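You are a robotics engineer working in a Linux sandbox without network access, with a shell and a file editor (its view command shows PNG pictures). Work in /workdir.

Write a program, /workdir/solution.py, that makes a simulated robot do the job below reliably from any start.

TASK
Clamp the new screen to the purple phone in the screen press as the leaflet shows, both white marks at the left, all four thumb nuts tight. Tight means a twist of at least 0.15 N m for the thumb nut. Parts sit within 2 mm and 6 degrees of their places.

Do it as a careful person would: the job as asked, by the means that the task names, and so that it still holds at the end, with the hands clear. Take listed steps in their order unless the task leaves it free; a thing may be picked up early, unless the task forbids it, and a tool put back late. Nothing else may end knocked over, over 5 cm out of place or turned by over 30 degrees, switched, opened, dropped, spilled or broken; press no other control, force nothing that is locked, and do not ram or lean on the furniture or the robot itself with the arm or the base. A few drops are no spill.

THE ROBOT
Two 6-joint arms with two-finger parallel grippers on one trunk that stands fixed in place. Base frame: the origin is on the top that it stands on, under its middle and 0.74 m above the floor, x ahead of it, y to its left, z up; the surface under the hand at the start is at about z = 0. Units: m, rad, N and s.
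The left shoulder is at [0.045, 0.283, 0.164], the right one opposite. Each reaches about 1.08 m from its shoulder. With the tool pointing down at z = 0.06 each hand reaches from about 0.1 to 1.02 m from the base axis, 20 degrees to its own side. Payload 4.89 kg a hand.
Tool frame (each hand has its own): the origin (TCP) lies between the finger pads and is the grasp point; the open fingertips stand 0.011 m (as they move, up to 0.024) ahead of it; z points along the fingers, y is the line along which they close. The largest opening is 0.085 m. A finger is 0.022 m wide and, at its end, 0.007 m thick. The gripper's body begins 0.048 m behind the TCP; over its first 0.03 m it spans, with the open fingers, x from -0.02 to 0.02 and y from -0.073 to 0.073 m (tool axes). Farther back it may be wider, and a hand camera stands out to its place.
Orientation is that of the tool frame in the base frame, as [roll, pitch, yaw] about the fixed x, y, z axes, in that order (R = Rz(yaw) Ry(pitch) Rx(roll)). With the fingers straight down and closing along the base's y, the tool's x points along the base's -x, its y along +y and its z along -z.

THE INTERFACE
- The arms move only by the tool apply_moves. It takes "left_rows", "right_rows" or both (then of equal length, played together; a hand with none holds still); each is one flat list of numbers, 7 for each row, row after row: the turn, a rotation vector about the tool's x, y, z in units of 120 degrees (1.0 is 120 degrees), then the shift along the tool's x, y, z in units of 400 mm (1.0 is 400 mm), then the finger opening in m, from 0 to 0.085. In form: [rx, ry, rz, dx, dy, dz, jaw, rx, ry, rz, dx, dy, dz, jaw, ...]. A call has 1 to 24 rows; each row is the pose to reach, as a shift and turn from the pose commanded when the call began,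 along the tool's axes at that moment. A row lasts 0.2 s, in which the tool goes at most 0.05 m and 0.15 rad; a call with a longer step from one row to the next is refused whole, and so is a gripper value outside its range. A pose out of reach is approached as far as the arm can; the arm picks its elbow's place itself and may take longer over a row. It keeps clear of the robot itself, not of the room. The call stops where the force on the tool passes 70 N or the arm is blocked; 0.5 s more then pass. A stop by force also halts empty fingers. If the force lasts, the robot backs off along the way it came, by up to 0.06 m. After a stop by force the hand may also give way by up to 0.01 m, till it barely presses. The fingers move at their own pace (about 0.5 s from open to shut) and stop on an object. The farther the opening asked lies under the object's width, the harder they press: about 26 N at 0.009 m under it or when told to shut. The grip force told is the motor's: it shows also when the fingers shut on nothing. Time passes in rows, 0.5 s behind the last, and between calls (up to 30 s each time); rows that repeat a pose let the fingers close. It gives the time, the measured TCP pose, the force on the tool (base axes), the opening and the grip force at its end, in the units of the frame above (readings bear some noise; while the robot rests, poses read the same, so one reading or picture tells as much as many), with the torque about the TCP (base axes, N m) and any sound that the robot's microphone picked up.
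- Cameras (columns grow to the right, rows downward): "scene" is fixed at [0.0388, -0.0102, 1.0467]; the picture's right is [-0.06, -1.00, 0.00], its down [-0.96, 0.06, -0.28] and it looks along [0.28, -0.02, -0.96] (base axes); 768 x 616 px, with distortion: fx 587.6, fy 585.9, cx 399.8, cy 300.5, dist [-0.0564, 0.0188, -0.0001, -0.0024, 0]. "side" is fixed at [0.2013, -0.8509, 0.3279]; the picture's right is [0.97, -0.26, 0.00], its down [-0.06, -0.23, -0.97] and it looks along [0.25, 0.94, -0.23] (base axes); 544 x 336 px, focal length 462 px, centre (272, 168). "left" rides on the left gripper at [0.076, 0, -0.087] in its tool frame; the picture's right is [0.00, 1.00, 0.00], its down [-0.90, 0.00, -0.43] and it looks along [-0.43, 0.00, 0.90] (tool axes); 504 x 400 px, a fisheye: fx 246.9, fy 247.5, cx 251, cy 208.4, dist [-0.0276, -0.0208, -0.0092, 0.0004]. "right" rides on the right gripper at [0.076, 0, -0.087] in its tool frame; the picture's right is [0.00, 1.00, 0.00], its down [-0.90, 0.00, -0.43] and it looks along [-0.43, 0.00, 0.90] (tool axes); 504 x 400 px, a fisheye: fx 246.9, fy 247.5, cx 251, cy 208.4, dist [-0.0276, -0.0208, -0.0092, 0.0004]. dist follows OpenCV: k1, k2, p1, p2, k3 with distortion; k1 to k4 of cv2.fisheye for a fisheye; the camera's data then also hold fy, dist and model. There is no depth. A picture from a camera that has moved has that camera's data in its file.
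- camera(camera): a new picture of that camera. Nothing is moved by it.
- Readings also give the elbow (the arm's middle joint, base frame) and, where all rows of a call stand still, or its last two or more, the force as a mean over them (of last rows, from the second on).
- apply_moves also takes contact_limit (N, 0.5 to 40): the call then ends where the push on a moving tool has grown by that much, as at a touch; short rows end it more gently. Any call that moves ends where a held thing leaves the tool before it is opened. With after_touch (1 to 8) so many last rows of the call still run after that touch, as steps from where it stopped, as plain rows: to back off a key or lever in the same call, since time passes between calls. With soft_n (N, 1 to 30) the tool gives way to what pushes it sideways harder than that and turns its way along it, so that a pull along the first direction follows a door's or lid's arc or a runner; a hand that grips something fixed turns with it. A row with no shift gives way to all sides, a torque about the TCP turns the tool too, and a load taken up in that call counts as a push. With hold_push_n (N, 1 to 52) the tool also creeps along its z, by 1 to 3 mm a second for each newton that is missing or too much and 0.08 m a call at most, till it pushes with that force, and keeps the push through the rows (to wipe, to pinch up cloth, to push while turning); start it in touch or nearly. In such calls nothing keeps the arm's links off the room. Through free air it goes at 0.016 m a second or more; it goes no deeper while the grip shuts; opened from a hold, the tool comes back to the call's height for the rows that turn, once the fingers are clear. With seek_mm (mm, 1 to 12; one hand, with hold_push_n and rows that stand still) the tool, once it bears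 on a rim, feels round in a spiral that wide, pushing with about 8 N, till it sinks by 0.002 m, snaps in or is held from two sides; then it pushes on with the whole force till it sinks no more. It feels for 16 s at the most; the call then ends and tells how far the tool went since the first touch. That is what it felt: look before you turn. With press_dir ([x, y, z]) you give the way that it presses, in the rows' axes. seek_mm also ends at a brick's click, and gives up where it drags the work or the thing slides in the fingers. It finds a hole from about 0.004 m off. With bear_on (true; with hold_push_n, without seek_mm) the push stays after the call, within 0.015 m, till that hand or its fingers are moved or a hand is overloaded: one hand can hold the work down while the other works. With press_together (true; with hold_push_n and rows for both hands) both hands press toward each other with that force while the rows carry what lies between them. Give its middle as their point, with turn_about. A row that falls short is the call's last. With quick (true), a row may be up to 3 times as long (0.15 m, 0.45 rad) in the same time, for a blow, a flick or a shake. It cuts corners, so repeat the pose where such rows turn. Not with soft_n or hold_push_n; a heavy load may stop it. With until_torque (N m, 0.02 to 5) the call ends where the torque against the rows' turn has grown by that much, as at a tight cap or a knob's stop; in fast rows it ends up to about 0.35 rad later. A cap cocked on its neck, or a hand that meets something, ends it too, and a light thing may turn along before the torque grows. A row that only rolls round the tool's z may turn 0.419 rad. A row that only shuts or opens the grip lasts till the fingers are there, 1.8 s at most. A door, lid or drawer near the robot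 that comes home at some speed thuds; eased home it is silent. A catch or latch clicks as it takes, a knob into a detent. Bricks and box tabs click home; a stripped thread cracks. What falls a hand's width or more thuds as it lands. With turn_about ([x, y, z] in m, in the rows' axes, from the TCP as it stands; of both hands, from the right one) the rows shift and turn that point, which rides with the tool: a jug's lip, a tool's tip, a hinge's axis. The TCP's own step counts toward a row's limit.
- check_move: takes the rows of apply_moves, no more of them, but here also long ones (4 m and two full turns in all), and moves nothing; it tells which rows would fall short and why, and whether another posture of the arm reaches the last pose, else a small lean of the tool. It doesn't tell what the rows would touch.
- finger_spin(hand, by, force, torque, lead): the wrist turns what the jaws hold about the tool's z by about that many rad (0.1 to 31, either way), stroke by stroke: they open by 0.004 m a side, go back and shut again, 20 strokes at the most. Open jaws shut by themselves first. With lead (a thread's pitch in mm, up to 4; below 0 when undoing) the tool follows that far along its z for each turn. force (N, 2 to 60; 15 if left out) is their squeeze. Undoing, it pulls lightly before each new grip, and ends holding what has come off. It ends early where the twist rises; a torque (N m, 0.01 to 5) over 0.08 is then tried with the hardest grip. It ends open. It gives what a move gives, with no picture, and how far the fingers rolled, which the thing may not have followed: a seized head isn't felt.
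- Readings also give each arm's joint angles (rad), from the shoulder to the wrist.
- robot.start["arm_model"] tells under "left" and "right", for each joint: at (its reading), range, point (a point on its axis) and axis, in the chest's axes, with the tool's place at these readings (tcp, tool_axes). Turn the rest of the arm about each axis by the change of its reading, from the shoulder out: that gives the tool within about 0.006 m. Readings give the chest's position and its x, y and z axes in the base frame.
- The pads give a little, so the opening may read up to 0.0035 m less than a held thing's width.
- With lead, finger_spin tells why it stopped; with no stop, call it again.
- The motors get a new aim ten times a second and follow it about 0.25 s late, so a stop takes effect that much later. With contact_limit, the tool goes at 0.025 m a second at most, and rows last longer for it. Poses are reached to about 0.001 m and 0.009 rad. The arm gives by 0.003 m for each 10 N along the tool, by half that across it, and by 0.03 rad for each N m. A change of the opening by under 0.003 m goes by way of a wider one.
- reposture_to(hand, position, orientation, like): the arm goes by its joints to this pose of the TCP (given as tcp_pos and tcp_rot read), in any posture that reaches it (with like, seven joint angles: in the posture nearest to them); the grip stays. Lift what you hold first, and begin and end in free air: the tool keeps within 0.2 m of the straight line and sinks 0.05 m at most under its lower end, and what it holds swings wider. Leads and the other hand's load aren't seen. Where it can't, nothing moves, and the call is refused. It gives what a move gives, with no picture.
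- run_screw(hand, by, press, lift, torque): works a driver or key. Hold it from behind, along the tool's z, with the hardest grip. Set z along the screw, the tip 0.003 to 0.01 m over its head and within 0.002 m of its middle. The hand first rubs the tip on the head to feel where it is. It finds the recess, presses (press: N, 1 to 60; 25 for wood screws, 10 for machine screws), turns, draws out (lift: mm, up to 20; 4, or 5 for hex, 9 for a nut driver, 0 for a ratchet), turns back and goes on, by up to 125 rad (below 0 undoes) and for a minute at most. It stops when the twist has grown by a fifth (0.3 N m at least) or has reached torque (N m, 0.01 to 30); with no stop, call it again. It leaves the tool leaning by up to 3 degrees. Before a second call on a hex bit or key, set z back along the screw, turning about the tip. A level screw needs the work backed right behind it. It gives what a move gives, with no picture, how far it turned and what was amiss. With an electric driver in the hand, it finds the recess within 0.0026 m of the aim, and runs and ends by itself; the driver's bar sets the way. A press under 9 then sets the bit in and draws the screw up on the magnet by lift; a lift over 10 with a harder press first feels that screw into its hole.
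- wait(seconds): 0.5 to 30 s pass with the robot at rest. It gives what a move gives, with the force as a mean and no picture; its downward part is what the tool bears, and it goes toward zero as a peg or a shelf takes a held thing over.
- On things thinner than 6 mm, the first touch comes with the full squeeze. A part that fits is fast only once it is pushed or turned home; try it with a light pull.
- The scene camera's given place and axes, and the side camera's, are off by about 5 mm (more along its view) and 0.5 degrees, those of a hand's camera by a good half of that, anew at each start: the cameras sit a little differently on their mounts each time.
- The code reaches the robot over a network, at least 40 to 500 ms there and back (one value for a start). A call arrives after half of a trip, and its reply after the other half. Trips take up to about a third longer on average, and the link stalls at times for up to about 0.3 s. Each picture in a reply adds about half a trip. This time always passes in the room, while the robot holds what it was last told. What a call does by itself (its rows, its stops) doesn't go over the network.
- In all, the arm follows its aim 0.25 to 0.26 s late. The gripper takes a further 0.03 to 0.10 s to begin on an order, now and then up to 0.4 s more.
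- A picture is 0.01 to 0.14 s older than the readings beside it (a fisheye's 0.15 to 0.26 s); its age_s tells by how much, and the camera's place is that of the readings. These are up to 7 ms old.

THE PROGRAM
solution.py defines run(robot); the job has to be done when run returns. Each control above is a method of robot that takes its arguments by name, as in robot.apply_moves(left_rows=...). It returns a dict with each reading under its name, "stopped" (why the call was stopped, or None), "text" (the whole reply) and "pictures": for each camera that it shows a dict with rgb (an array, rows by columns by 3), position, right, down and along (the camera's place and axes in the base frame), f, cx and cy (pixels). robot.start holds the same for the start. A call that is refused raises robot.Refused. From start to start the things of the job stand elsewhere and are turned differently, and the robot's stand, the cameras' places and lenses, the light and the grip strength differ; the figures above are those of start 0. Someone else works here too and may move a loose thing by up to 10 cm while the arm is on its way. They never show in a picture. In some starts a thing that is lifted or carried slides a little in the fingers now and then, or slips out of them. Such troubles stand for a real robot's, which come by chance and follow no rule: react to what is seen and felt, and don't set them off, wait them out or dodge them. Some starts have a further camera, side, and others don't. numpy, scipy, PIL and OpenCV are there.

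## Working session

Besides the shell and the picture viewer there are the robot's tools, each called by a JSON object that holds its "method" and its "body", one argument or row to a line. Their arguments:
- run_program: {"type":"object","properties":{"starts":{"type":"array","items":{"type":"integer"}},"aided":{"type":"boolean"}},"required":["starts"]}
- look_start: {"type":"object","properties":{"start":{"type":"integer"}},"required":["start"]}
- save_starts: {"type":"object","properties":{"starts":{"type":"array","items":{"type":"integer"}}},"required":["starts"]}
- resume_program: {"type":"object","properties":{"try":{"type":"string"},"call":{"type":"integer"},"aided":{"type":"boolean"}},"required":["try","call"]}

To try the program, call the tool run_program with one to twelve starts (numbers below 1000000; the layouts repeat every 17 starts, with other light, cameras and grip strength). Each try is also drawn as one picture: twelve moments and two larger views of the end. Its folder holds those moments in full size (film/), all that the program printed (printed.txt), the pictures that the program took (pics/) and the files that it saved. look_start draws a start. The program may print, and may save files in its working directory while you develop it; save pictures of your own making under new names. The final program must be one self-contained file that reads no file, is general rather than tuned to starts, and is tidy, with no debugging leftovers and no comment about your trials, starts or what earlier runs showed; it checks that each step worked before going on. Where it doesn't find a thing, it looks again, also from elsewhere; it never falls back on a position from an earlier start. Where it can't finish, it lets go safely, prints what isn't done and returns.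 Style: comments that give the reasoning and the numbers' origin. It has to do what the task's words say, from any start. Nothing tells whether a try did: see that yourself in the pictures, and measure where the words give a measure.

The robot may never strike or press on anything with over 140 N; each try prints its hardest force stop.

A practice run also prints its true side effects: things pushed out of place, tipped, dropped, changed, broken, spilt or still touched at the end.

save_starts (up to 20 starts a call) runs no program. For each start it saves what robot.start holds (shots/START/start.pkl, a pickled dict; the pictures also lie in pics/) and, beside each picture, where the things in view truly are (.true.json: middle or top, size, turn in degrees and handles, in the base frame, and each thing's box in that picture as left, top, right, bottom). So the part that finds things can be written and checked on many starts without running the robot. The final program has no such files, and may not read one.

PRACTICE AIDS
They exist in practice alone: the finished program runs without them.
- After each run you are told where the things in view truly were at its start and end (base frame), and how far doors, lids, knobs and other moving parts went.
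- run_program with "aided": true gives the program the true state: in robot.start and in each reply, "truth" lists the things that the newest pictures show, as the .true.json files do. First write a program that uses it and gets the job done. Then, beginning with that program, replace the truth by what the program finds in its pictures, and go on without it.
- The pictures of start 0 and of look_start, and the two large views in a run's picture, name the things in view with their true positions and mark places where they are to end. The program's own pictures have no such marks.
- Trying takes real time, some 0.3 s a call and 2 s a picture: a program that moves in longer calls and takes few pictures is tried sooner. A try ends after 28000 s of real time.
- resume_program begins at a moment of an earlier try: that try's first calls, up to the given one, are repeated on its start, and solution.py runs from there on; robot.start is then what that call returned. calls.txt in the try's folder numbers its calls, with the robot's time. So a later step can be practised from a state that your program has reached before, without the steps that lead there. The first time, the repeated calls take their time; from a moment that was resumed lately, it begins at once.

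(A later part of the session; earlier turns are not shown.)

{"method": "run_program", "body": {
  "starts": [17,20,22,26,35,70,72,74,75,76,82,84],
  "aided": true
}}

```text
start 17: the program ran to its end; ended at 494 s after 256 calls; force stops 0; side effects: none; picture: runs/025_start17/film.png
truly, at the start (base frame, m): screen press middle [0.357, 0.058, 0.032], turned -98.0 degrees; screenless phone middle [0.288, 0.285, 0.016], turned -90.0 degrees; new screen middle [0.382, 0.285, 0.013], turned -90.0 degrees; silicone pad middle [0.288, -0.182, 0.014], turned -93.0 degrees; pressure plate middle [0.377, -0.175, 0.016], turned -92.0 degrees; clamp bar middle [0.166, 0.083, 0.005], turned 18.0 degrees; clamp bar middle [0.212, -0.143, 0.005], turned -1.0 degrees; rubber buffer middle [0.147, 0.26, 0.005], turned -9.0 degrees; rubber buffer middle [0.496, 0.398, 0.005], turned -124.0 degrees; rubber buffer middle [0.547, 0.281, 0.005], turned 107.0 degrees; rubber buffer middle [0.675, 0.285, 0.005], turned 6.0 degrees; thumb nut middle [0.473, -0.056, 0.007], turned -49.0 degrees; thumb nut middle [0.425, -0.07, 0.007], turned 1.0 degrees; thumb nut middle [0.484, -0.182, 0.007], turned 83.0 degrees; thumb nut middle [0.436, -0.314, 0.007], turned 161.0 degrees; lid middle [0.671, -0.32, 0.116], turned -94.0 degrees
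truly, at the end (base frame, m): screen press middle [0.357, 0.058, 0.032], turned -98.0 degrees; screenless phone middle [0.357, 0.057, 0.018], turned -98.0 degrees; new screen middle [0.453, 0.234, 0.001], turned -90.0 degrees; silicone pad middle [0.288, -0.182, 0.014], turned -93.0 degrees; pressure plate middle [0.377, -0.175, 0.016], turned -92.0 degrees; clamp bar middle [0.166, 0.083, 0.005], turned 18.0 degrees; clamp bar middle [0.212, -0.143, 0.005], turned -1.0 degrees; rubber buffer middle [0.147, 0.26, 0.005], turned -9.0 degrees; rubber buffer middle [0.496, 0.398, 0.005], turned -124.0 degrees; rubber buffer middle [0.547, 0.281, 0.005], turned 107.0 degrees; rubber buffer middle [0.675, 0.285, 0.005], turned 6.0 degrees; thumb nut middle [0.473, -0.056, 0.007], turned -49.0 degrees; thumb nut middle [0.425, -0.07, 0.007], turned 1.0 degrees; thumb nut middle [0.484, -0.182, 0.007], turned 83.0 degrees; thumb nut middle [0.436, -0.314, 0.007], turned 161.0 degrees; leaflet middle [0.618, 0.009, 0.133], turned -92.0 degrees
Trouble: the phone slipped out of the fingers
Trouble: the screen slipped out of the fingers
Trouble: the fingers shut to 0.0000 m, which is not the width of the screen
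Trouble: the fingers shut to 0.0003 m, which is not the width of the screen
Trouble: the fingers shut to 0.0004 m, which is not the width of the screen
Trouble: the fingers shut to 0.0000 m, which is not the width of the screen
Trouble: the fingers shut to 0.0001 m, which is not the width of the screen
Trouble: the fingers shut to 0.0000 m, which is not the width of the screen
Trouble: the fingers shut to 0.0000 m, which is not the width of the screen
Giving up: 8 tries failed. Not done: fit the screen (1 to go), fit the pad (1 to go), fit the plate (1 to go), fit the bar (2 to go), fit the buffer (4 to go), fit the nut (4 to go), tighten the nuts.

start 20: the program ran to its end; ended at 2223 s after 1033 calls; force stops 0; side effects: none; picture: runs/025_start20/film.png
truly, at the start (base frame, m): screen press middle [0.365, 0.082, 0.032], turned -90.0 degrees; screenless phone middle [0.288, 0.285, 0.016], turned -90.0 degrees; new screen middle [0.382, 0.285, 0.013], turned -90.0 degrees; silicone pad middle [0.288, -0.185, 0.014], turned -90.0 degrees; pressure plate middle [0.382, -0.185, 0.016], turned -90.0 degrees; clamp bar middle [0.272, 0.412, 0.005], turned -78.0 degrees; clamp bar middle [0.136, 0.194, 0.005], turned -3.0 degrees; rubber buffer middle [0.509, 0.147, 0.005], turned -42.0 degrees; rubber buffer middle [0.488, 0.315, 0.005], turned 56.0 degrees; rubber buffer middle [0.232, 0.141, 0.005], turned 16.0 degrees; rubber buffer middle [0.467, 0.178, 0.005], turned -151.0 degrees; thumb nut middle [0.346, -0.052, 0.007], turned 71.0 degrees; thumb nut middle [0.44, -0.054, 0.007], turned -111.0 degrees; thumb nut middle [0.543, -0.233, 0.007], turned -127.0 degrees; thumb nut middle [0.494, -0.131, 0.007], turned 102.0 degrees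; wash bottle middle [0.65, 0.549, 0.105], turned -120.0 degrees
truly, at the end (base frame, m): screen press middle [0.363, 0.083, 0.032], turned -89.0 degrees; screenless phone middle [0.363, 0.083, 0.018], turned -89.0 degrees; new screen middle [0.364, 0.084, 0.022], turned -89.0 degrees; silicone pad middle [0.363, 0.083, 0.025], turned -89.0 degrees; pressure plate middle [0.363, 0.083, 0.031], turned 91.0 degrees; clamp bar middle [0.363, 0.119, 0.04], turned 91.0 degrees; clamp bar middle [0.364, 0.048, 0.04], turned 91.0 degrees; rubber buffer middle [0.409, 0.048, 0.05], turned -52.0 degrees; rubber buffer middle [0.316, 0.118, 0.05], turned 27.0 degrees; rubber buffer middle [0.318, 0.047, 0.05], turned 18.0 degrees; rubber buffer middle [0.408, 0.12, 0.05], turned -146.0 degrees; thumb nut middle [0.409, 0.12, 0.063], turned -18.0 degrees; thumb nut middle [0.318, 0.047, 0.063], turned -140.0 degrees; thumb nut middle [0.317, 0.119, 0.063], turned -123.0 degrees; thumb nut middle [0.41, 0.048, 0.063], turned 69.0 degrees; wash bottle middle [0.65, 0.549, 0.105], turned -120.0 degrees
Trouble: the phone slipped out of the fingers
Trouble: the screen slipped out of the fingers
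Trouble: the pad slipped out of the fingers
Trouble: the pad is wedged
Trouble: the fingers shut to 0.0001 m, which is not the width of the pad
Trouble: the fingers met something on their way down
Trouble: the pad slipped out of the fingers
Trouble: the plate slipped out of the fingers
Trouble: the bar slipped out of the fingers
Trouble: the buffer slipped out of the fingers
Trouble: the nut's edges aren't those of one that lies flat
Trouble: the nut slipped out of the fingers
Trouble: the nut slipped out of the fingers
Trouble: the arm fell short
Trouble: the arm fell short
Trouble: the arm fell short
Trouble: the arm fell short
Trouble: the arm fell short
Trouble: the arm fell short
Trouble: the arm fell short
Trouble: the arm fell short
Giving up: 8 tries failed. Not done: tighten the nuts.

start 22: the program ran to its end; ended at 522 s after 214 calls; force stops 0; side effects: none; picture: runs/025_start22/film.png
truly, at the start (base frame, m): screen press middle [0.321, -0.046, 0.032], turned -100.0 degrees; screenless phone middle [0.288, 0.185, 0.016], turned -90.0 degrees; new screen middle [0.382, 0.185, 0.013], turned -90.0 degrees; silicone pad middle [0.288, -0.285, 0.014], turned -90.0 degrees; pressure plate middle [0.379, -0.296, 0.016], turned -87.0 degrees; clamp bar middle [0.102, 0.043, 0.005], turned 149.0 degrees; clamp bar middle [0.182, -0.151, 0.005], turned 174.0 degrees; rubber buffer middle [0.437, 0.358, 0.005], turned 55.0 degrees; rubber buffer middle [0.454, 0.201, 0.005], turned 149.0 degrees; rubber buffer middle [0.549, 0.306, 0.005], turned 85.0 degrees; rubber buffer middle [0.337, 0.088, 0.005], turned -112.0 degrees; thumb nut middle [0.454, -0.13, 0.007], turned 84.0 degrees; thumb nut middle [0.47, -0.174, 0.007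], turned 104.0 degrees; thumb nut middle [0.482, -0.3, 0.007], turned 100.0 degrees; thumb nut middle [0.513, -0.371, 0.007], turned -180.0 degrees; lid middle [0.671, -0.42, 0.116], turned -94.0 degrees
truly, at the end (base frame, m): screen press middle [0.321, -0.046, 0.032], turned -100.0 degrees; screenless phone middle [0.321, -0.045, 0.018], turned -100.0 degrees; new screen middle [0.436, 0.076, 0.003], turned -54.0 degrees; silicone pad middle [0.288, -0.285, 0.014], turned -90.0 degrees; pressure plate middle [0.379, -0.296, 0.016], turned -87.0 degrees; clamp bar middle [0.102, 0.043, 0.005], turned 149.0 degrees; clamp bar middle [0.182, -0.151, 0.005], turned 174.0 degrees; rubber buffer middle [0.437, 0.358, 0.005], turned 55.0 degrees; rubber buffer middle [0.465, 0.213, 0.005], turned 148.0 degrees; rubber buffer middle [0.549, 0.306, 0.005], turned 85.0 degrees; rubber buffer middle [0.337, 0.088, 0.005], turned -112.0 degrees; thumb nut middle [0.454, -0.13, 0.007], turned 84.0 degrees; thumb nut middle [0.47, -0.174, 0.007], turned 104.0 degrees; thumb nut middle [0.482, -0.3, 0.007], turned 100.0 degrees; thumb nut middle [0.513, -0.371, 0.007], turned -180.0 degrees; leaflet middle [0.603, -0.022, 0.133], turned -90.0 degrees
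Trouble: the phone slipped out of the fingers
Trouble: the screen's edges aren't those of one that lies flat
Trouble: the fingers shut to 0.0178 m, which is not the width of the screen
Trouble: the screen slipped out of the fingers
Trouble: no clear way for the right arm
Trouble: no clear way for the right arm
Trouble: no clear way for the right arm
Trouble: no clear way for the right arm
Trouble: no clear way for the right arm
Giving up: 8 tries failed. Not done: fit the screen (1 to go), fit the pad (1 to go), fit the plate (1 to go), fit the bar (2 to go), fit the buffer (4 to go), fit the nut (4 to go), tighten the nuts.

start 26: the program ran to its end; ended at 2090 s after 1023 calls; force stops 0; side effects: none; picture: runs/025_start26/film.png
truly, at the start (base frame, m): screen press middle [0.32, 0.087, 0.032], turned -79.0 degrees; screenless phone middle [0.286, 0.273, 0.016], turned -91.0 degrees; new screen middle [0.382, 0.285, 0.013], turned -90.0 degrees; silicone pad middle [0.288, -0.183, 0.014], turned -96.0 degrees; pressure plate middle [0.382, -0.185, 0.016], turned -90.0 degrees; clamp bar middle [0.107, -0.073, 0.005], turned -73.0 degrees; clamp bar middle [0.252, -0.06, 0.005], turned -102.0 degrees; rubber buffer middle [0.329, 0.401, 0.005], turned 56.0 degrees; rubber buffer middle [0.259, 0.397, 0.005], turned -113.0 degrees; rubber buffer middle [0.468, -0.01, 0.005], turned -1.0 degrees; rubber buffer middle [0.178, 0.034, 0.005], turned -122.0 degrees; thumb nut middle [0.453, 0.086, 0.007], turned 174.0 degrees; thumb nut middle [0.471, -0.058, 0.007], turned -177.0 degrees; thumb nut middle [0.496, -0.204, 0.007], turned -135.0 degrees; thumb nut middle [0.539, -0.258, 0.007], turned -28.0 degrees; lid middle [0.671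, -0.32, 0.116], turned -94.0 degrees
truly, at the end (base frame, m): screen press middle [0.319, 0.087, 0.032], turned -78.0 degrees; screenless phone middle [0.319, 0.087, 0.018], turned -78.0 degrees; new screen middle [0.319, 0.087, 0.022], turned -78.0 degrees; silicone pad middle [0.319, 0.087, 0.025], turned 102.0 degrees; pressure plate middle [0.319, 0.087, 0.031], turned -78.0 degrees; clamp bar middle [0.327, 0.052, 0.04], turned -77.0 degrees; clamp bar middle [0.311, 0.121, 0.04], turned -78.0 degrees; rubber buffer middle [0.357, 0.131, 0.05], turned -22.0 degrees; rubber buffer middle [0.266, 0.112, 0.05], turned -159.0 degrees; rubber buffer middle [0.371, 0.062, 0.05], turned 8.0 degrees; rubber buffer middle [0.282, 0.042, 0.05], turned -97.0 degrees; thumb nut middle [0.537, 0.109, 0.007], turned 51.0 degrees; thumb nut middle [0.371, 0.061, 0.063], turned 149.0 degrees; thumb nut middle [0.282, 0.042, 0.063], turned -115.0 degrees; thumb nut middle [0.266, 0.112, 0.063], turned -10.0 degrees; leaflet middle [0.646, 0.049, 0.133], turned -91.0 degrees
Trouble: the phone slipped out of the fingers
Trouble: the screen slipped out of the fingers
Trouble: the fingers shut to 0.0000 m, which is not the width of the screen
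Trouble: the screen slipped out of the fingers
Trouble: the pad slipped out of the fingers
Trouble: the plate slipped out of the fingers
Trouble: the plate slipped out of the fingers
Trouble: the fingers shut to 0.0001 m, which is not the width of the bar
Trouble: the bar slipped out of the fingers
Trouble: the buffer slipped out of the fingers
Trouble: the nut slipped out of the fingers
Trouble: the nut slipped out of the fingers
Trouble: no arm can reach the nut
Trouble: no arm can reach the nut
Trouble: no arm can reach the nut
Trouble: no arm can reach the nut
Trouble: no arm can reach the nut
Trouble: no arm can reach the nut
Trouble: no arm can reach the nut
Trouble: no arm can reach the nut
Giving up: 8 tries failed. Not done: fit the nut (1 to go), tighten the nuts.

start 35: the program ran to its end; ended at 2103 s after 900 calls; force stops 0; side effects: none; picture: runs/025_start35/film.png
truly, at the start (base frame, m): screen press middle [0.333, 0.008, 0.032], turned -87.0 degrees; screenless phone middle [0.239, 0.232, 0.016], turned -100.0 degrees; new screen middle [0.332, 0.235, 0.013], turned -90.0 degrees; silicone pad middle [0.238, -0.235, 0.014], turned -90.0 degrees; pressure plate middle [0.33, -0.238, 0.016], turned -93.0 degrees; clamp bar middle [0.121, 0.103, 0.005], turned 118.0 degrees; clamp bar middle [0.092, -0.04, 0.005], turned -169.0 degrees; rubber buffer middle [0.428, 0.141, 0.005], turned 84.0 degrees; rubber buffer middle [0.441, 0.035, 0.005], turned 169.0 degrees; rubber buffer middle [0.416, 0.202, 0.005], turned 154.0 degrees; rubber buffer middle [0.146, 0.02, 0.005], turned 64.0 degrees; thumb nut middle [0.435, -0.073, 0.007], turned -128.0 degrees; thumb nut middle [0.367, -0.126, 0.007], turned 90.0 degrees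; thumb nut middle [0.41, -0.235, 0.007], turned 96.0 degrees; thumb nut middle [0.445, -0.138, 0.007], turned 52.0 degrees; lid middle [0.621, -0.37, 0.116], turned -94.0 degrees
truly, at the end (base frame, m): screen press middle [0.329, 0.011, 0.032], turned -87.0 degrees; screenless phone middle [0.33, 0.011, 0.018], turned -87.0 degrees; silicone pad middle [0.329, 0.01, 0.025], turned -88.0 degrees; pressure plate middle [0.329, 0.011, 0.031], turned -88.0 degrees; clamp bar middle [0.327, 0.046, 0.04], turned 92.0 degrees; clamp bar middle [0.331, -0.025, 0.04], turned 93.0 degrees; rubber buffer middle [0.377, -0.024, 0.051], turned 49.0 degrees; rubber buffer middle [0.373, 0.048, 0.051], turned 174.0 degrees; rubber buffer middle [0.282, 0.044, 0.049], turned 144.0 degrees; rubber buffer middle [0.285, -0.027, 0.05], turned 87.0 degrees; thumb nut middle [0.377, -0.023, 0.063], turned -169.0 degrees; thumb nut middle [0.374, 0.049, 0.063], turned 72.0 degrees; thumb nut middle [0.282, 0.044, 0.061], turned 165.0 degrees; thumb nut middle [0.285, -0.027, 0.063], turned 13.0 degrees; leaflet middle [0.58, 0.043, 0.133], turned -90.0 degrees; lid middle [0.621, -0.37, 0.116], turned -94.0 degrees
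Trouble: the phone slipped out of the fingers
Trouble: the screen slipped out of the fingers
Trouble: the pad slipped out of the fingers
Trouble: the plate slipped out of the fingers
Trouble: the bar slipped out of the fingers
Trouble: the buffer slipped out of the fingers
Trouble: the nut slipped out of the fingers
Trouble: the nut slipped out of the fingers
Trouble: the arm fell short
Trouble: the arm fell short
Trouble: the arm fell short
Trouble: the arm fell short
Trouble: the arm fell short
Trouble: the arm fell short
Trouble: the arm fell short
Trouble: the arm fell short
Giving up: 8 tries failed. Not done: tighten the nuts.

start 70: the program ran to its end; ended at 1643 s after 575 calls; force stops 0; side effects: none; picture: runs/025_start70/film.png
truly, at the start (base frame, m): screen press middle [0.366, -0.036, 0.032], turned -70.0 degrees; screenless phone middle [0.288, 0.185, 0.016], turned -90.0 degrees; new screen middle [0.382, 0.185, 0.013], turned -90.0 degrees; silicone pad middle [0.286, -0.283, 0.014], turned -90.0 degrees; pressure plate middle [0.379, -0.278, 0.016], turned -88.0 degrees; clamp bar middle [0.159, 0.016, 0.005], turned -84.0 degrees; clamp bar middle [0.06, -0.159, 0.005], turned -135.0 degrees; rubber buffer middle [0.217, 0.179, 0.005], turned -109.0 degrees; rubber buffer middle [0.516, 0.099, 0.005], turned -170.0 degrees; rubber buffer middle [0.494, 0.303, 0.005], turned -129.0 degrees; rubber buffer middle [0.496, -0.156, 0.005], turned 54.0 degrees; thumb nut middle [0.492, -0.084, 0.007], turned 54.0 degrees; thumb nut middle [0.505, -0.202, 0.007], turned -122.0 degrees; thumb nut middle [0.511, -0.265, 0.007], turned 16.0 degrees; thumb nut middle [0.529, -0.383, 0.007], turned 8.0 degrees; lid middle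 [0.671, -0.42, 0.116], turned -94.0 degrees
truly, at the end (base frame, m): screen press middle [0.361, -0.038, 0.032], turned -70.0 degrees; screenless phone middle [0.362, -0.038, 0.018], turned -70.0 degrees; new screen middle [0.362, -0.038, 0.021], turned -70.0 degrees; silicone pad middle [0.361, -0.038, 0.024], turned -70.0 degrees; pressure plate middle [0.361, -0.037, 0.03], turned -70.0 degrees; clamp bar middle [0.373, -0.071, 0.039], turned -70.0 degrees; clamp bar middle [0.349, -0.004, 0.039], turned -70.0 degrees; rubber buffer middle [0.392, 0.011, 0.049], turned -140.0 degrees; rubber buffer middle [0.306, -0.02, 0.049], turned -180.0 degrees; rubber buffer middle [0.416, -0.056, 0.049], turned -179.0 degrees; rubber buffer middle [0.33, -0.087, 0.049], turned 44.0 degrees; thumb nut middle [0.417, -0.056, 0.061], turned -68.0 degrees; thumb nut middle [0.33, -0.087, 0.061], turned 119.0 degrees; thumb nut middle [0.392, 0.012, 0.061], turned -47.0 degrees; thumb nut middle [0.306, -0.02, 0.061], turned -43.0 degrees; leaflet middle [0.652, -0.091, 0.133], turned -90.0 degrees
Trouble: the phone slipped out of the fingers
Trouble: the screen slipped out of the fingers
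Trouble: the right arm fell short on its way (stopped in row 1 (right hand): the held thing left the tool; the commanded pose is now the measured one)

start 72: the program ran to its end; ended at 1796 s after 597 calls; force stops 0; side effects: none; picture: runs/025_start72/film.png
truly, at the start (base frame, m): screen press middle [0.421, 0.355, 0.032], turned 170.0 degrees; screenless phone middle [0.288, 0.585, 0.016], turned -90.0 degrees; new screen middle [0.379, 0.586, 0.013], turned -90.0 degrees; silicone pad middle [0.287, 0.115, 0.014], turned -92.0 degrees; pressure plate middle [0.376, 0.116, 0.016], turned -90.0 degrees; clamp bar middle [0.208, 0.296, 0.005], turned -87.0 degrees; clamp bar middle [0.219, 0.179, 0.005], turned 174.0 degrees; rubber buffer middle [0.156, 0.521, 0.005], turned -25.0 degrees; rubber buffer middle [0.11, 0.6, 0.005], turned 177.0 degrees; rubber buffer middle [0.289, 0.49, 0.005], turned 135.0 degrees; rubber buffer middle [0.372, 0.227, 0.005], turned -160.0 degrees; thumb nut middle [0.501, 0.232, 0.007], turned -158.0 degrees; thumb nut middle [0.502, 0.175, 0.007], turned -59.0 degrees; thumb nut middle [0.476, 0.123, 0.007], turned 145.0 degrees; thumb nut middle [0.394, -0.059, 0.007], turned -48.0 degrees; lid middle [0.671, -0.02, 0.116], turned -94.0 degrees
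truly, at the end (base frame, m): screen press middle [0.413, 0.354, 0.032], turned -91.0 degrees; screenless phone middle [0.413, 0.354, 0.018], turned -92.0 degrees; new screen middle [0.413, 0.354, 0.021], turned -92.0 degrees; silicone pad middle [0.412, 0.355, 0.024], turned -92.0 degrees; pressure plate middle [0.412, 0.354, 0.03], turned -91.0 degrees; clamp bar middle [0.413, 0.39, 0.039], turned -92.0 degrees; clamp bar middle [0.412, 0.318, 0.039], turned -92.0 degrees; rubber buffer middle [0.459, 0.388, 0.049], turned 50.0 degrees; rubber buffer middle [0.368, 0.391, 0.049], turned 163.0 degrees; rubber buffer middle [0.458, 0.317, 0.049], turned -130.0 degrees; thumb nut middle [0.366, 0.319, 0.061], turned -99.0 degrees; thumb nut middle [0.46, 0.389, 0.061], turned -129.0 degrees; thumb nut middle [0.458, 0.317, 0.061], turned 123.0 degrees; thumb nut middle [0.368, 0.391, 0.061], turned -78.0 degrees; lid middle [0.671, -0.02, 0.116], turned -94.0 degrees; takeaway cup middle [0.67, -0.02, 0.056], turned -94.0 degrees
Trouble: the arm fell short
Trouble: the arm fell short
Trouble: the arm fell short
Trouble: the arm fell short
Trouble: the arm fell short
Trouble: the arm fell short
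Trouble: the arm fell short
Trouble: the arm fell short
Giving up: 8 tries failed. Not done: tighten the nuts.

start 74: the program ran to its end; ended at 1091 s after 508 calls; force stops 0; side effects: none; picture: runs/025_start74/film.png
truly, at the start (base frame, m): screen press middle [0.385, 0.097, 0.032], turned 91.0 degrees; screenless phone middle [0.288, 0.285, 0.016], turned -90.0 degrees; new screen middle [0.382, 0.285, 0.013], turned -90.0 degrees; silicone pad middle [0.291, -0.186, 0.014], turned -93.0 degrees; pressure plate middle [0.382, -0.185, 0.016], turned -90.0 degrees; clamp bar middle [0.185, -0.017, 0.005], turned 72.0 degrees; clamp bar middle [0.281, 0.076, 0.005], turned -167.0 degrees; rubber buffer middle [0.461, 0.323, 0.005], turned -161.0 degrees; rubber buffer middle [0.374, -0.036, 0.005], turned 121.0 degrees; rubber buffer middle [0.214, 0.115, 0.005], turned -178.0 degrees; rubber buffer middle [0.262, 0.173, 0.005], turned -17.0 degrees; thumb nut middle [0.49, 0.029, 0.007], turned 50.0 degrees; thumb nut middle [0.422, -0.037, 0.007], turned -29.0 degrees; thumb nut middle [0.508, -0.069, 0.007], turned -136.0 degrees; thumb nut middle [0.319, -0.325, 0.007], turned -89.0 degrees; lid middle [0.671, -0.32, 0.116], turned -94.0 degrees
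truly, at the end (base frame, m): screen press middle [0.381, 0.096, 0.032], turned -92.0 degrees; screenless phone middle [0.381, 0.096, 0.018], turned -92.0 degrees; new screen middle [0.381, 0.096, 0.022], turned -92.0 degrees; silicone pad middle [0.381, 0.096, 0.025], turned -91.0 degrees; pressure plate middle [0.382, 0.097, 0.031], turned -92.0 degrees; clamp bar middle [0.381, 0.06, 0.04], turned 88.0 degrees; clamp bar middle [0.383, 0.132, 0.04], turned -92.0 degrees; rubber buffer middle [0.429, 0.13, 0.05], turned -177.0 degrees; rubber buffer middle [0.335, 0.062, 0.05], turned 143.0 degrees; rubber buffer middle [0.426, 0.059, 0.05], turned -158.0 degrees; rubber buffer middle [0.337, 0.133, 0.05], turned -22.0 degrees; thumb nut middle [0.336, 0.133, 0.063], turned 36.0 degrees; thumb nut middle [0.426, 0.059, 0.063], turned -65.0 degrees; thumb nut middle [0.428, 0.131, 0.063], turned -172.0 degrees; thumb nut middle [0.334, 0.061, 0.063], turned -53.0 degrees; leaflet middle [0.644, 0.043, 0.133], turned -90.0 degrees
Trouble: the arm fell short
Trouble: the arm fell short
Trouble: the arm fell short
Trouble: the arm fell short
Trouble: the arm fell short
Trouble: the arm fell short
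Trouble: the arm fell short
Trouble: the arm fell short
Giving up: 8 tries failed. Not done: tighten the nuts.

start 75: the program ran to its end; ended at 1519 s after 525 calls; force stops 0; side effects: none; picture: runs/025_start75/film.png
truly, at the start (base frame, m): screen press middle [0.313, 0.382, 0.032], turned -73.0 degrees; screenless phone middle [0.238, 0.585, 0.016], turned -90.0 degrees; new screen middle [0.332, 0.585, 0.013], turned -90.0 degrees; silicone pad middle [0.239, 0.11, 0.014], turned -89.0 degrees; pressure plate middle [0.332, 0.115, 0.016], turned -90.0 degrees; clamp bar middle [0.399, 0.251, 0.005], turned 91.0 degrees; clamp bar middle [0.131, 0.264, 0.005], turned -94.0 degrees; rubber buffer middle [0.163, 0.677, 0.005], turned 55.0 degrees; rubber buffer middle [0.202, 0.719, 0.005], turned 106.0 degrees; rubber buffer middle [0.333, 0.734, 0.005], turned 31.0 degrees; rubber buffer middle [0.125, 0.54, 0.005], turned -145.0 degrees; thumb nut middle [0.435, 0.394, 0.007], turned -22.0 degrees; thumb nut middle [0.442, 0.202, 0.007], turned 15.0 degrees; thumb nut middle [0.54, 0.116, 0.007], turned -156.0 degrees; thumb nut middle [0.411, 0.127, 0.007], turned -82.0 degrees; lid middle [0.621, -0.02, 0.116], turned -94.0 degrees
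truly, at the end (base frame, m): screen press middle [0.31, 0.38, 0.032], turned -73.0 degrees; screenless phone middle [0.311, 0.38, 0.018], turned -73.0 degrees; new screen middle [0.311, 0.38, 0.021], turned -73.0 degrees; silicone pad middle [0.31, 0.381, 0.024], turned -72.0 degrees; pressure plate middle [0.31, 0.38, 0.03], turned -72.0 degrees; clamp bar middle [0.3, 0.414, 0.039], turned -73.0 degrees; clamp bar middle [0.32, 0.346, 0.039], turned 107.0 degrees; rubber buffer middle [0.255, 0.401, 0.049], turned 29.0 degrees; rubber buffer middle [0.277, 0.332, 0.049], turned 93.0 degrees; rubber buffer middle [0.344, 0.427, 0.05], turned 0.0 degrees; rubber buffer middle [0.365, 0.36, 0.049], turned -98.0 degrees; thumb nut middle [0.256, 0.401, 0.061], turned 129.0 degrees; thumb nut middle [0.343, 0.428, 0.062], turned -57.0 degrees; thumb nut middle [0.277, 0.332, 0.061], turned 116.0 degrees; thumb nut middle [0.365, 0.359, 0.061], turned -84.0 degrees; lid middle [0.621, -0.02, 0.116], turned -94.0 degrees
Trouble: the arm fell short
Trouble: the arm fell short
Trouble: the arm fell short
Trouble: the arm fell short
Trouble: the arm fell short
Trouble: the arm fell short
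Trouble: the arm fell short
Trouble: the arm fell short
Giving up: 8 tries failed. Not done: tighten the nuts.

start 76: the program ran to its end; ended at 1523 s after 596 calls; force stops 0; side effects: none; picture: runs/025_start76/film.png
truly, at the start (base frame, m): screen press middle [0.361, 0.06, 0.032], turned 74.0 degrees; screenless phone middle [0.291, 0.289, 0.016], turned -86.0 degrees; new screen middle [0.382, 0.285, 0.013], turned -90.0 degrees; silicone pad middle [0.289, -0.19, 0.014], turned -94.0 degrees; pressure plate middle [0.382, -0.185, 0.016], turned -90.0 degrees; clamp bar middle [0.153, 0.012, 0.005], turned 27.0 degrees; clamp bar middle [0.225, -0.072, 0.005], turned 180.0 degrees; rubber buffer middle [0.542, 0.316, 0.005], turned -137.0 degrees; rubber buffer middle [0.488, 0.313, 0.005], turned -70.0 degrees; rubber buffer middle [0.165, 0.199, 0.005], turned -8.0 degrees; rubber buffer middle [0.217, 0.126, 0.005], turned -128.0 degrees; thumb nut middle [0.482, 0.059, 0.007], turned -167.0 degrees; thumb nut middle [0.452, -0.086, 0.007], turned 129.0 degrees; thumb nut middle [0.469, -0.178, 0.007], turned -135.0 degrees; thumb nut middle [0.495, -0.277, 0.007], turned -163.0 degrees; lid middle [0.671, -0.32, 0.116], turned -94.0 degrees
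truly, at the end (base frame, m): screen press middle [0.344, 0.061, 0.032], turned -89.0 degrees; screenless phone middle [0.344, 0.06, 0.018], turned -89.0 degrees; new screen middle [0.344, 0.061, 0.021], turned -89.0 degrees; silicone pad middle [0.345, 0.06, 0.025], turned -89.0 degrees; pressure plate middle [0.344, 0.06, 0.031], turned -89.0 degrees; clamp bar middle [0.344, 0.096, 0.039], turned 91.0 degrees; clamp bar middle [0.345, 0.025, 0.04], turned -89.0 degrees; rubber buffer middle [0.391, 0.026, 0.049], turned 177.0 degrees; rubber buffer middle [0.389, 0.097, 0.05], turned -115.0 degrees; rubber buffer middle [0.298, 0.095, 0.049], turned -26.0 degrees; rubber buffer middle [0.3, 0.024, 0.052], turned -127.0 degrees; thumb nut middle [0.39, 0.097, 0.062], turned -124.0 degrees; thumb nut middle [0.299, 0.024, 0.064], turned 130.0 degrees; thumb nut middle [0.391, 0.026, 0.061], turned -171.0 degrees; thumb nut middle [0.298, 0.096, 0.061], turned 150.0 degrees; leaflet middle [0.641, 0.05, 0.133], turned -90.0 degrees
Trouble: the fingers shut to 0.0000 m, which is not the width of the nut
Trouble: the arm fell short
Trouble: the arm fell short
Trouble: the arm fell short
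Trouble: the arm fell short
Trouble: the arm fell short
Trouble: the arm fell short
Trouble: the arm fell short
Trouble: the arm fell short
Giving up: 8 tries failed. Not done: tighten the nuts.

start 82: the program ran to its end; ended at 1058 s after 477 calls; force stops 0; side effects: none; picture: runs/025_start82/film.png
truly, at the start (base frame, m): screen press middle [0.32, 0.071, 0.032], turned -105.0 degrees; screenless phone middle [0.289, 0.277, 0.016], turned -89.0 degrees; new screen middle [0.382, 0.285, 0.013], turned -90.0 degrees; silicone pad middle [0.288, -0.185, 0.014], turned -90.0 degrees; pressure plate middle [0.382, -0.185, 0.016], turned -90.0 degrees; clamp bar middle [0.162, 0.221, 0.005], turned 162.0 degrees; clamp bar middle [0.123, -0.021, 0.005], turned 136.0 degrees; rubber buffer middle [0.415, 0.203, 0.007], turned -39.0 degrees; rubber buffer middle [0.135, 0.332, 0.005], turned -153.0 degrees; rubber buffer middle [0.164, 0.129, 0.005], turned -18.0 degrees; rubber buffer middle [0.466, 0.153, 0.005], turned -77.0 degrees; thumb nut middle [0.473, 0.016, 0.007], turned 63.0 degrees; thumb nut middle [0.42, -0.062, 0.007], turned 21.0 degrees; thumb nut middle [0.484, -0.062, 0.007], turned -67.0 degrees; thumb nut middle [0.484, -0.187, 0.007], turned 84.0 degrees; lid middle [0.671, -0.32, 0.116], turned -94.0 degrees
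truly, at the end (base frame, m): screen press middle [0.317, 0.072, 0.032], turned -104.0 degrees; screenless phone middle [0.317, 0.072, 0.018], turned -104.0 degrees; new screen middle [0.317, 0.073, 0.022], turned -104.0 degrees; silicone pad middle [0.317, 0.072, 0.025], turned -104.0 degrees; pressure plate middle [0.317, 0.073, 0.031], turned -104.0 degrees; clamp bar middle [0.326, 0.106, 0.04], turned 76.0 degrees; clamp bar middle [0.308, 0.037, 0.04], turned -104.0 degrees; rubber buffer middle [0.353, 0.025, 0.05], turned -62.0 degrees; rubber buffer middle [0.281, 0.118, 0.05], turned 172.0 degrees; rubber buffer middle [0.264, 0.048, 0.05], turned -3.0 degrees; rubber buffer middle [0.37, 0.095, 0.05], turned -71.0 degrees; thumb nut middle [0.264, 0.048, 0.063], turned -4.0 degrees; thumb nut middle [0.353, 0.026, 0.063], turned -23.0 degrees; thumb nut middle [0.371, 0.095, 0.063], turned -95.0 degrees; thumb nut middle [0.281, 0.118, 0.063], turned 84.0 degrees; leaflet middle [0.63, 0.078, 0.133], turned -91.0 degrees
Trouble: the arm fell short
Trouble: the arm fell short
Trouble: the arm fell short
Trouble: the arm fell short
Trouble: the arm fell short
Trouble: the arm fell short
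Trouble: the arm fell short
Trouble: the arm fell short
Giving up: 8 tries failed. Not done: tighten the nuts.

start 84: the program ran to its end; ended at 1825 s after 763 calls; force stops 0; side effects: none; picture: runs/025_start84/film.png
truly, at the start (base frame, m): screen press middle [0.35, 0.182, 0.032], turned -89.0 degrees; screenless phone middle [0.292, 0.373, 0.016], turned -94.0 degrees; new screen middle [0.382, 0.385, 0.013], turned -90.0 degrees; silicone pad middle [0.288, -0.085, 0.014], turned -90.0 degrees; pressure plate middle [0.38, -0.092, 0.016], turned -91.0 degrees; clamp bar middle [0.154, 0.25, 0.005], turned -127.0 degrees; clamp bar middle [0.127, 0.007, 0.005], turned -150.0 degrees; rubber buffer middle [0.441, 0.535, 0.005], turned 41.0 degrees; rubber buffer middle [0.449, 0.13, 0.005], turned 95.0 degrees; rubber buffer middle [0.197, 0.07, 0.005], turned 135.0 degrees; rubber buffer middle [0.477, 0.487, 0.005], turned -16.0 degrees; thumb nut middle [0.463, 0.033, 0.007], turned -2.0 degrees; thumb nut middle [0.313, 0.04, 0.007], turned 129.0 degrees; thumb nut middle [0.524, -0.046, 0.007], turned -21.0 degrees; thumb nut middle [0.489, -0.094, 0.007], turned 0.0 degrees; lid middle [0.671, -0.22, 0.116], turned -94.0 degrees
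truly, at the end (base frame, m): screen press middle [0.344, 0.184, 0.032], turned -90.0 degrees; screenless phone middle [0.345, 0.183, 0.017], turned -90.0 degrees; new screen middle [0.345, 0.183, 0.021], turned -90.0 degrees; silicone pad middle [0.344, 0.184, 0.024], turned -90.0 degrees; pressure plate middle [0.345, 0.184, 0.03], turned -90.0 degrees; clamp bar middle [0.344, 0.148, 0.039], turned 90.0 degrees; clamp bar middle [0.344, 0.219, 0.039], turned -90.0 degrees; rubber buffer middle [0.39, 0.219, 0.049], turned -7.0 degrees; rubber buffer middle [0.39, 0.149, 0.049], turned 101.0 degrees; rubber buffer middle [0.299, 0.148, 0.049], turned 166.0 degrees; rubber buffer middle [0.299, 0.219, 0.049], turned -50.0 degrees; thumb nut middle [0.298, 0.148, 0.061], turned -133.0 degrees; thumb nut middle [0.39, 0.22, 0.061], turned 23.0 degrees; thumb nut middle [0.298, 0.22, 0.061], turned -145.0 degrees; thumb nut middle [0.39, 0.148, 0.061], turned -110.0 degrees; leaflet middle [0.596, 0.224, 0.133], turned -88.0 degrees
Trouble: the bar slipped out of the fingers
Trouble: the arm fell short
Trouble: the arm fell short
Trouble: the arm fell short
Trouble: the arm fell short
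Trouble: the arm fell short
Trouble: the arm fell short
Trouble: the arm fell short
Trouble: the arm fell short
Trouble: the arm fell short
Trouble: the arm fell short
Trouble: the arm fell short
Trouble: the arm fell short
Trouble: the arm fell short
Trouble: the arm fell short
Trouble: the arm fell short
Trouble: the arm fell short
Trouble: the arm fell short
Trouble: the arm fell short
Trouble: the arm fell short
Giving up: 8 tries failed. Not done: tighten the nuts.
```

```bash
cd /workdir; grep -n -m1 -B12 "PRINT Trouble: the arm fell short" runs/025_start82/log.txt | cut -c1-260; cat cl.sh sm.sh
```

```text
627-#401 t=981.4 apply r n=2  p=[281.6, 117.7, 115.1] r=[-3.14, 0.002, 2.627] F=[0.3, 1.0, 0.4] T=[0.0, 0.01, 0.0] gap=0.0395 0.1  {"right joints allow a turn about the tool's z of": [1.571, -4.363]}
628-#402 t=982.5 wait r n=0 {'seconds': 0.5} p=[281.7, 117.8, 115.1] r=[-3.141, 0.002, 2.627] F=[0.2, 0.8, 0.1] T=[0.01, 0.01, 0.0] gap=0.0395 0.0  
629-#403 camera right pic 69
630-  measure filled press 0.0015 d=[-0.0, 0.1, 0.0] [-0.0, -0.0, 1.0] share 0.98 at [317.0, 71.5, -0.0] -104.6 tilt 0.0 | true [-0.0, 0.5, 0.0] yaw -104.0 tilt 0
631-  measure nut 0.0007 d=[0.1, -0.1, -0.3] [0.0, 0.0, -0.0] share 0.84 at [281.7, 117.8, 56.7] 15.4 tilt 0.0 | true [-0.7, 0.2, -0.7] yaw 84.0 tilt 0
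632-  seated (0.0s) nut [0.1, 0.2, 1.7] share 0.84
633-#404 t=986.8 apply r n=21 {'contact_limit': 6} p=[282.5, 117.7, 102.1] r=[-3.136, -0.007, 1.026] F=[0.1, -0.5, -0.2] T=[0.03, -0.01, 0.0] gap=0.0395 0.1  {'right hand out of reach, approached as far as the arm can': 'row 17 (row 17: joint 6 at its end (1 i
634-#405 t=987.6 apply r n=5  p=[283.8, 116.1, 102.1] r=[-3.13, -0.003, 1.018] F=[-0.5, 0.3, -0.4] T=[0.0, 0.03, -0.02] gap=0.0395 0.0  {'right hand out of reach, approached as far as the arm can': 'row 1 (row 1: joint 6 at its end (1 is at the shoulder); shor
635-#406 t=988.4 apply r n=4  p=[284.8, 115.5, 102.2] r=[-3.13, -0.003, 1.018] F=[-0.8, 0.1, 0.3] T=[0.03, 0.01, 0.05] gap=0.0395 0.1  {'right hand out of reach, approached as far as the arm can': 'row 1 (row 1: joint 6 at its end (1 is at the shoulder); short
636-#407 t=989.2 apply r n=4  p=[285.7, 115.3, 102.0] r=[-3.13, -0.003, 1.018] F=[-0.2, 0.5, -0.2] T=[-0.05, -0.01, -0.02] gap=0.0395 0.0  {'right hand out of reach, approached as far as the arm can': 'row 1 (row 1: joint 6 at its end (1 is at the shoulder); s
637-#408 t=990.0 apply r n=3  p=[286.3, 113.9, 102.0] r=[-3.121, -0.002, 1.009] F=[-0.4, 0.1, -0.1] T=[-0.02, 0.0, 0.02] gap=0.0395 0.1  {'right hand out of reach, approached as far as the arm can': 'row 1 (row 1: joint 6 at its end (1 is at the shoulder); sho
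638-#409 t=990.8 apply r n=6 {'contact_limit': 6} p=[287.3, 113.6, 101.0] r=[-3.121, -0.002, 1.009] F=[0.5, 0.1, -0.5] T=[-0.01, 0.02, 0.02] gap=0.0395 0.1  {'right hand out of reach, approached as far as the arm can': 'row 1 (row 1: joint 6 at its end (1 is a
639:PRINT Trouble: the arm fell short
#!/bin/bash
sed -e "s/{'contact_limit': \([0-9]*\)}/cl\1/; s/{'seconds': 0.5}//; s/apply //; s/{\"[a-z]* joints allow[^}]*}//; s/stopped in row \([0-9]*\).*as was asked;.*/STOP\1/; s/n=0 //; s/, / /g; s/  */ /g" runs/$1/log.txt
#!/bin/bash
# one-line-per-part summary of a run
./cl.sh $1 | grep "^== fit\|^== set\|^== turn\|lower (\|feel (\|PRINT\|seated (\|spin (\|^END\|Error\|REFUSED\|INJECT\|examine (\|rescuing (\|dragging (" | grep -v multi | sed -e 's/ ([0-9.]*s)//; s/ miss \[\([^ ]*\) \([^ ]*\) [^]]*\]/(\1,\2)/; s/ share / s/; s/== fit /\n/; s/seated [a-z]* /v/; s/spin (\([0-9.]*\) \([0-9.]*\)) -> /@\2:/; s/ True/T/; s/ False/F/; s/PRINT Trouble:/!!/; s/lower /L/; s/feel /F/; s/END real \([0-9]*\).*/\nEND \1/; s/INJECT [a-z]*/ INJ/; s/examine [a-z]* /X/; s/rescuing [a-z]* /R/; s/== set_down/ SET/' | tr -d '\r' | awk 'BEGIN{ORS=""} /^$/{print "\n"; next} {print $0}'; echo
```

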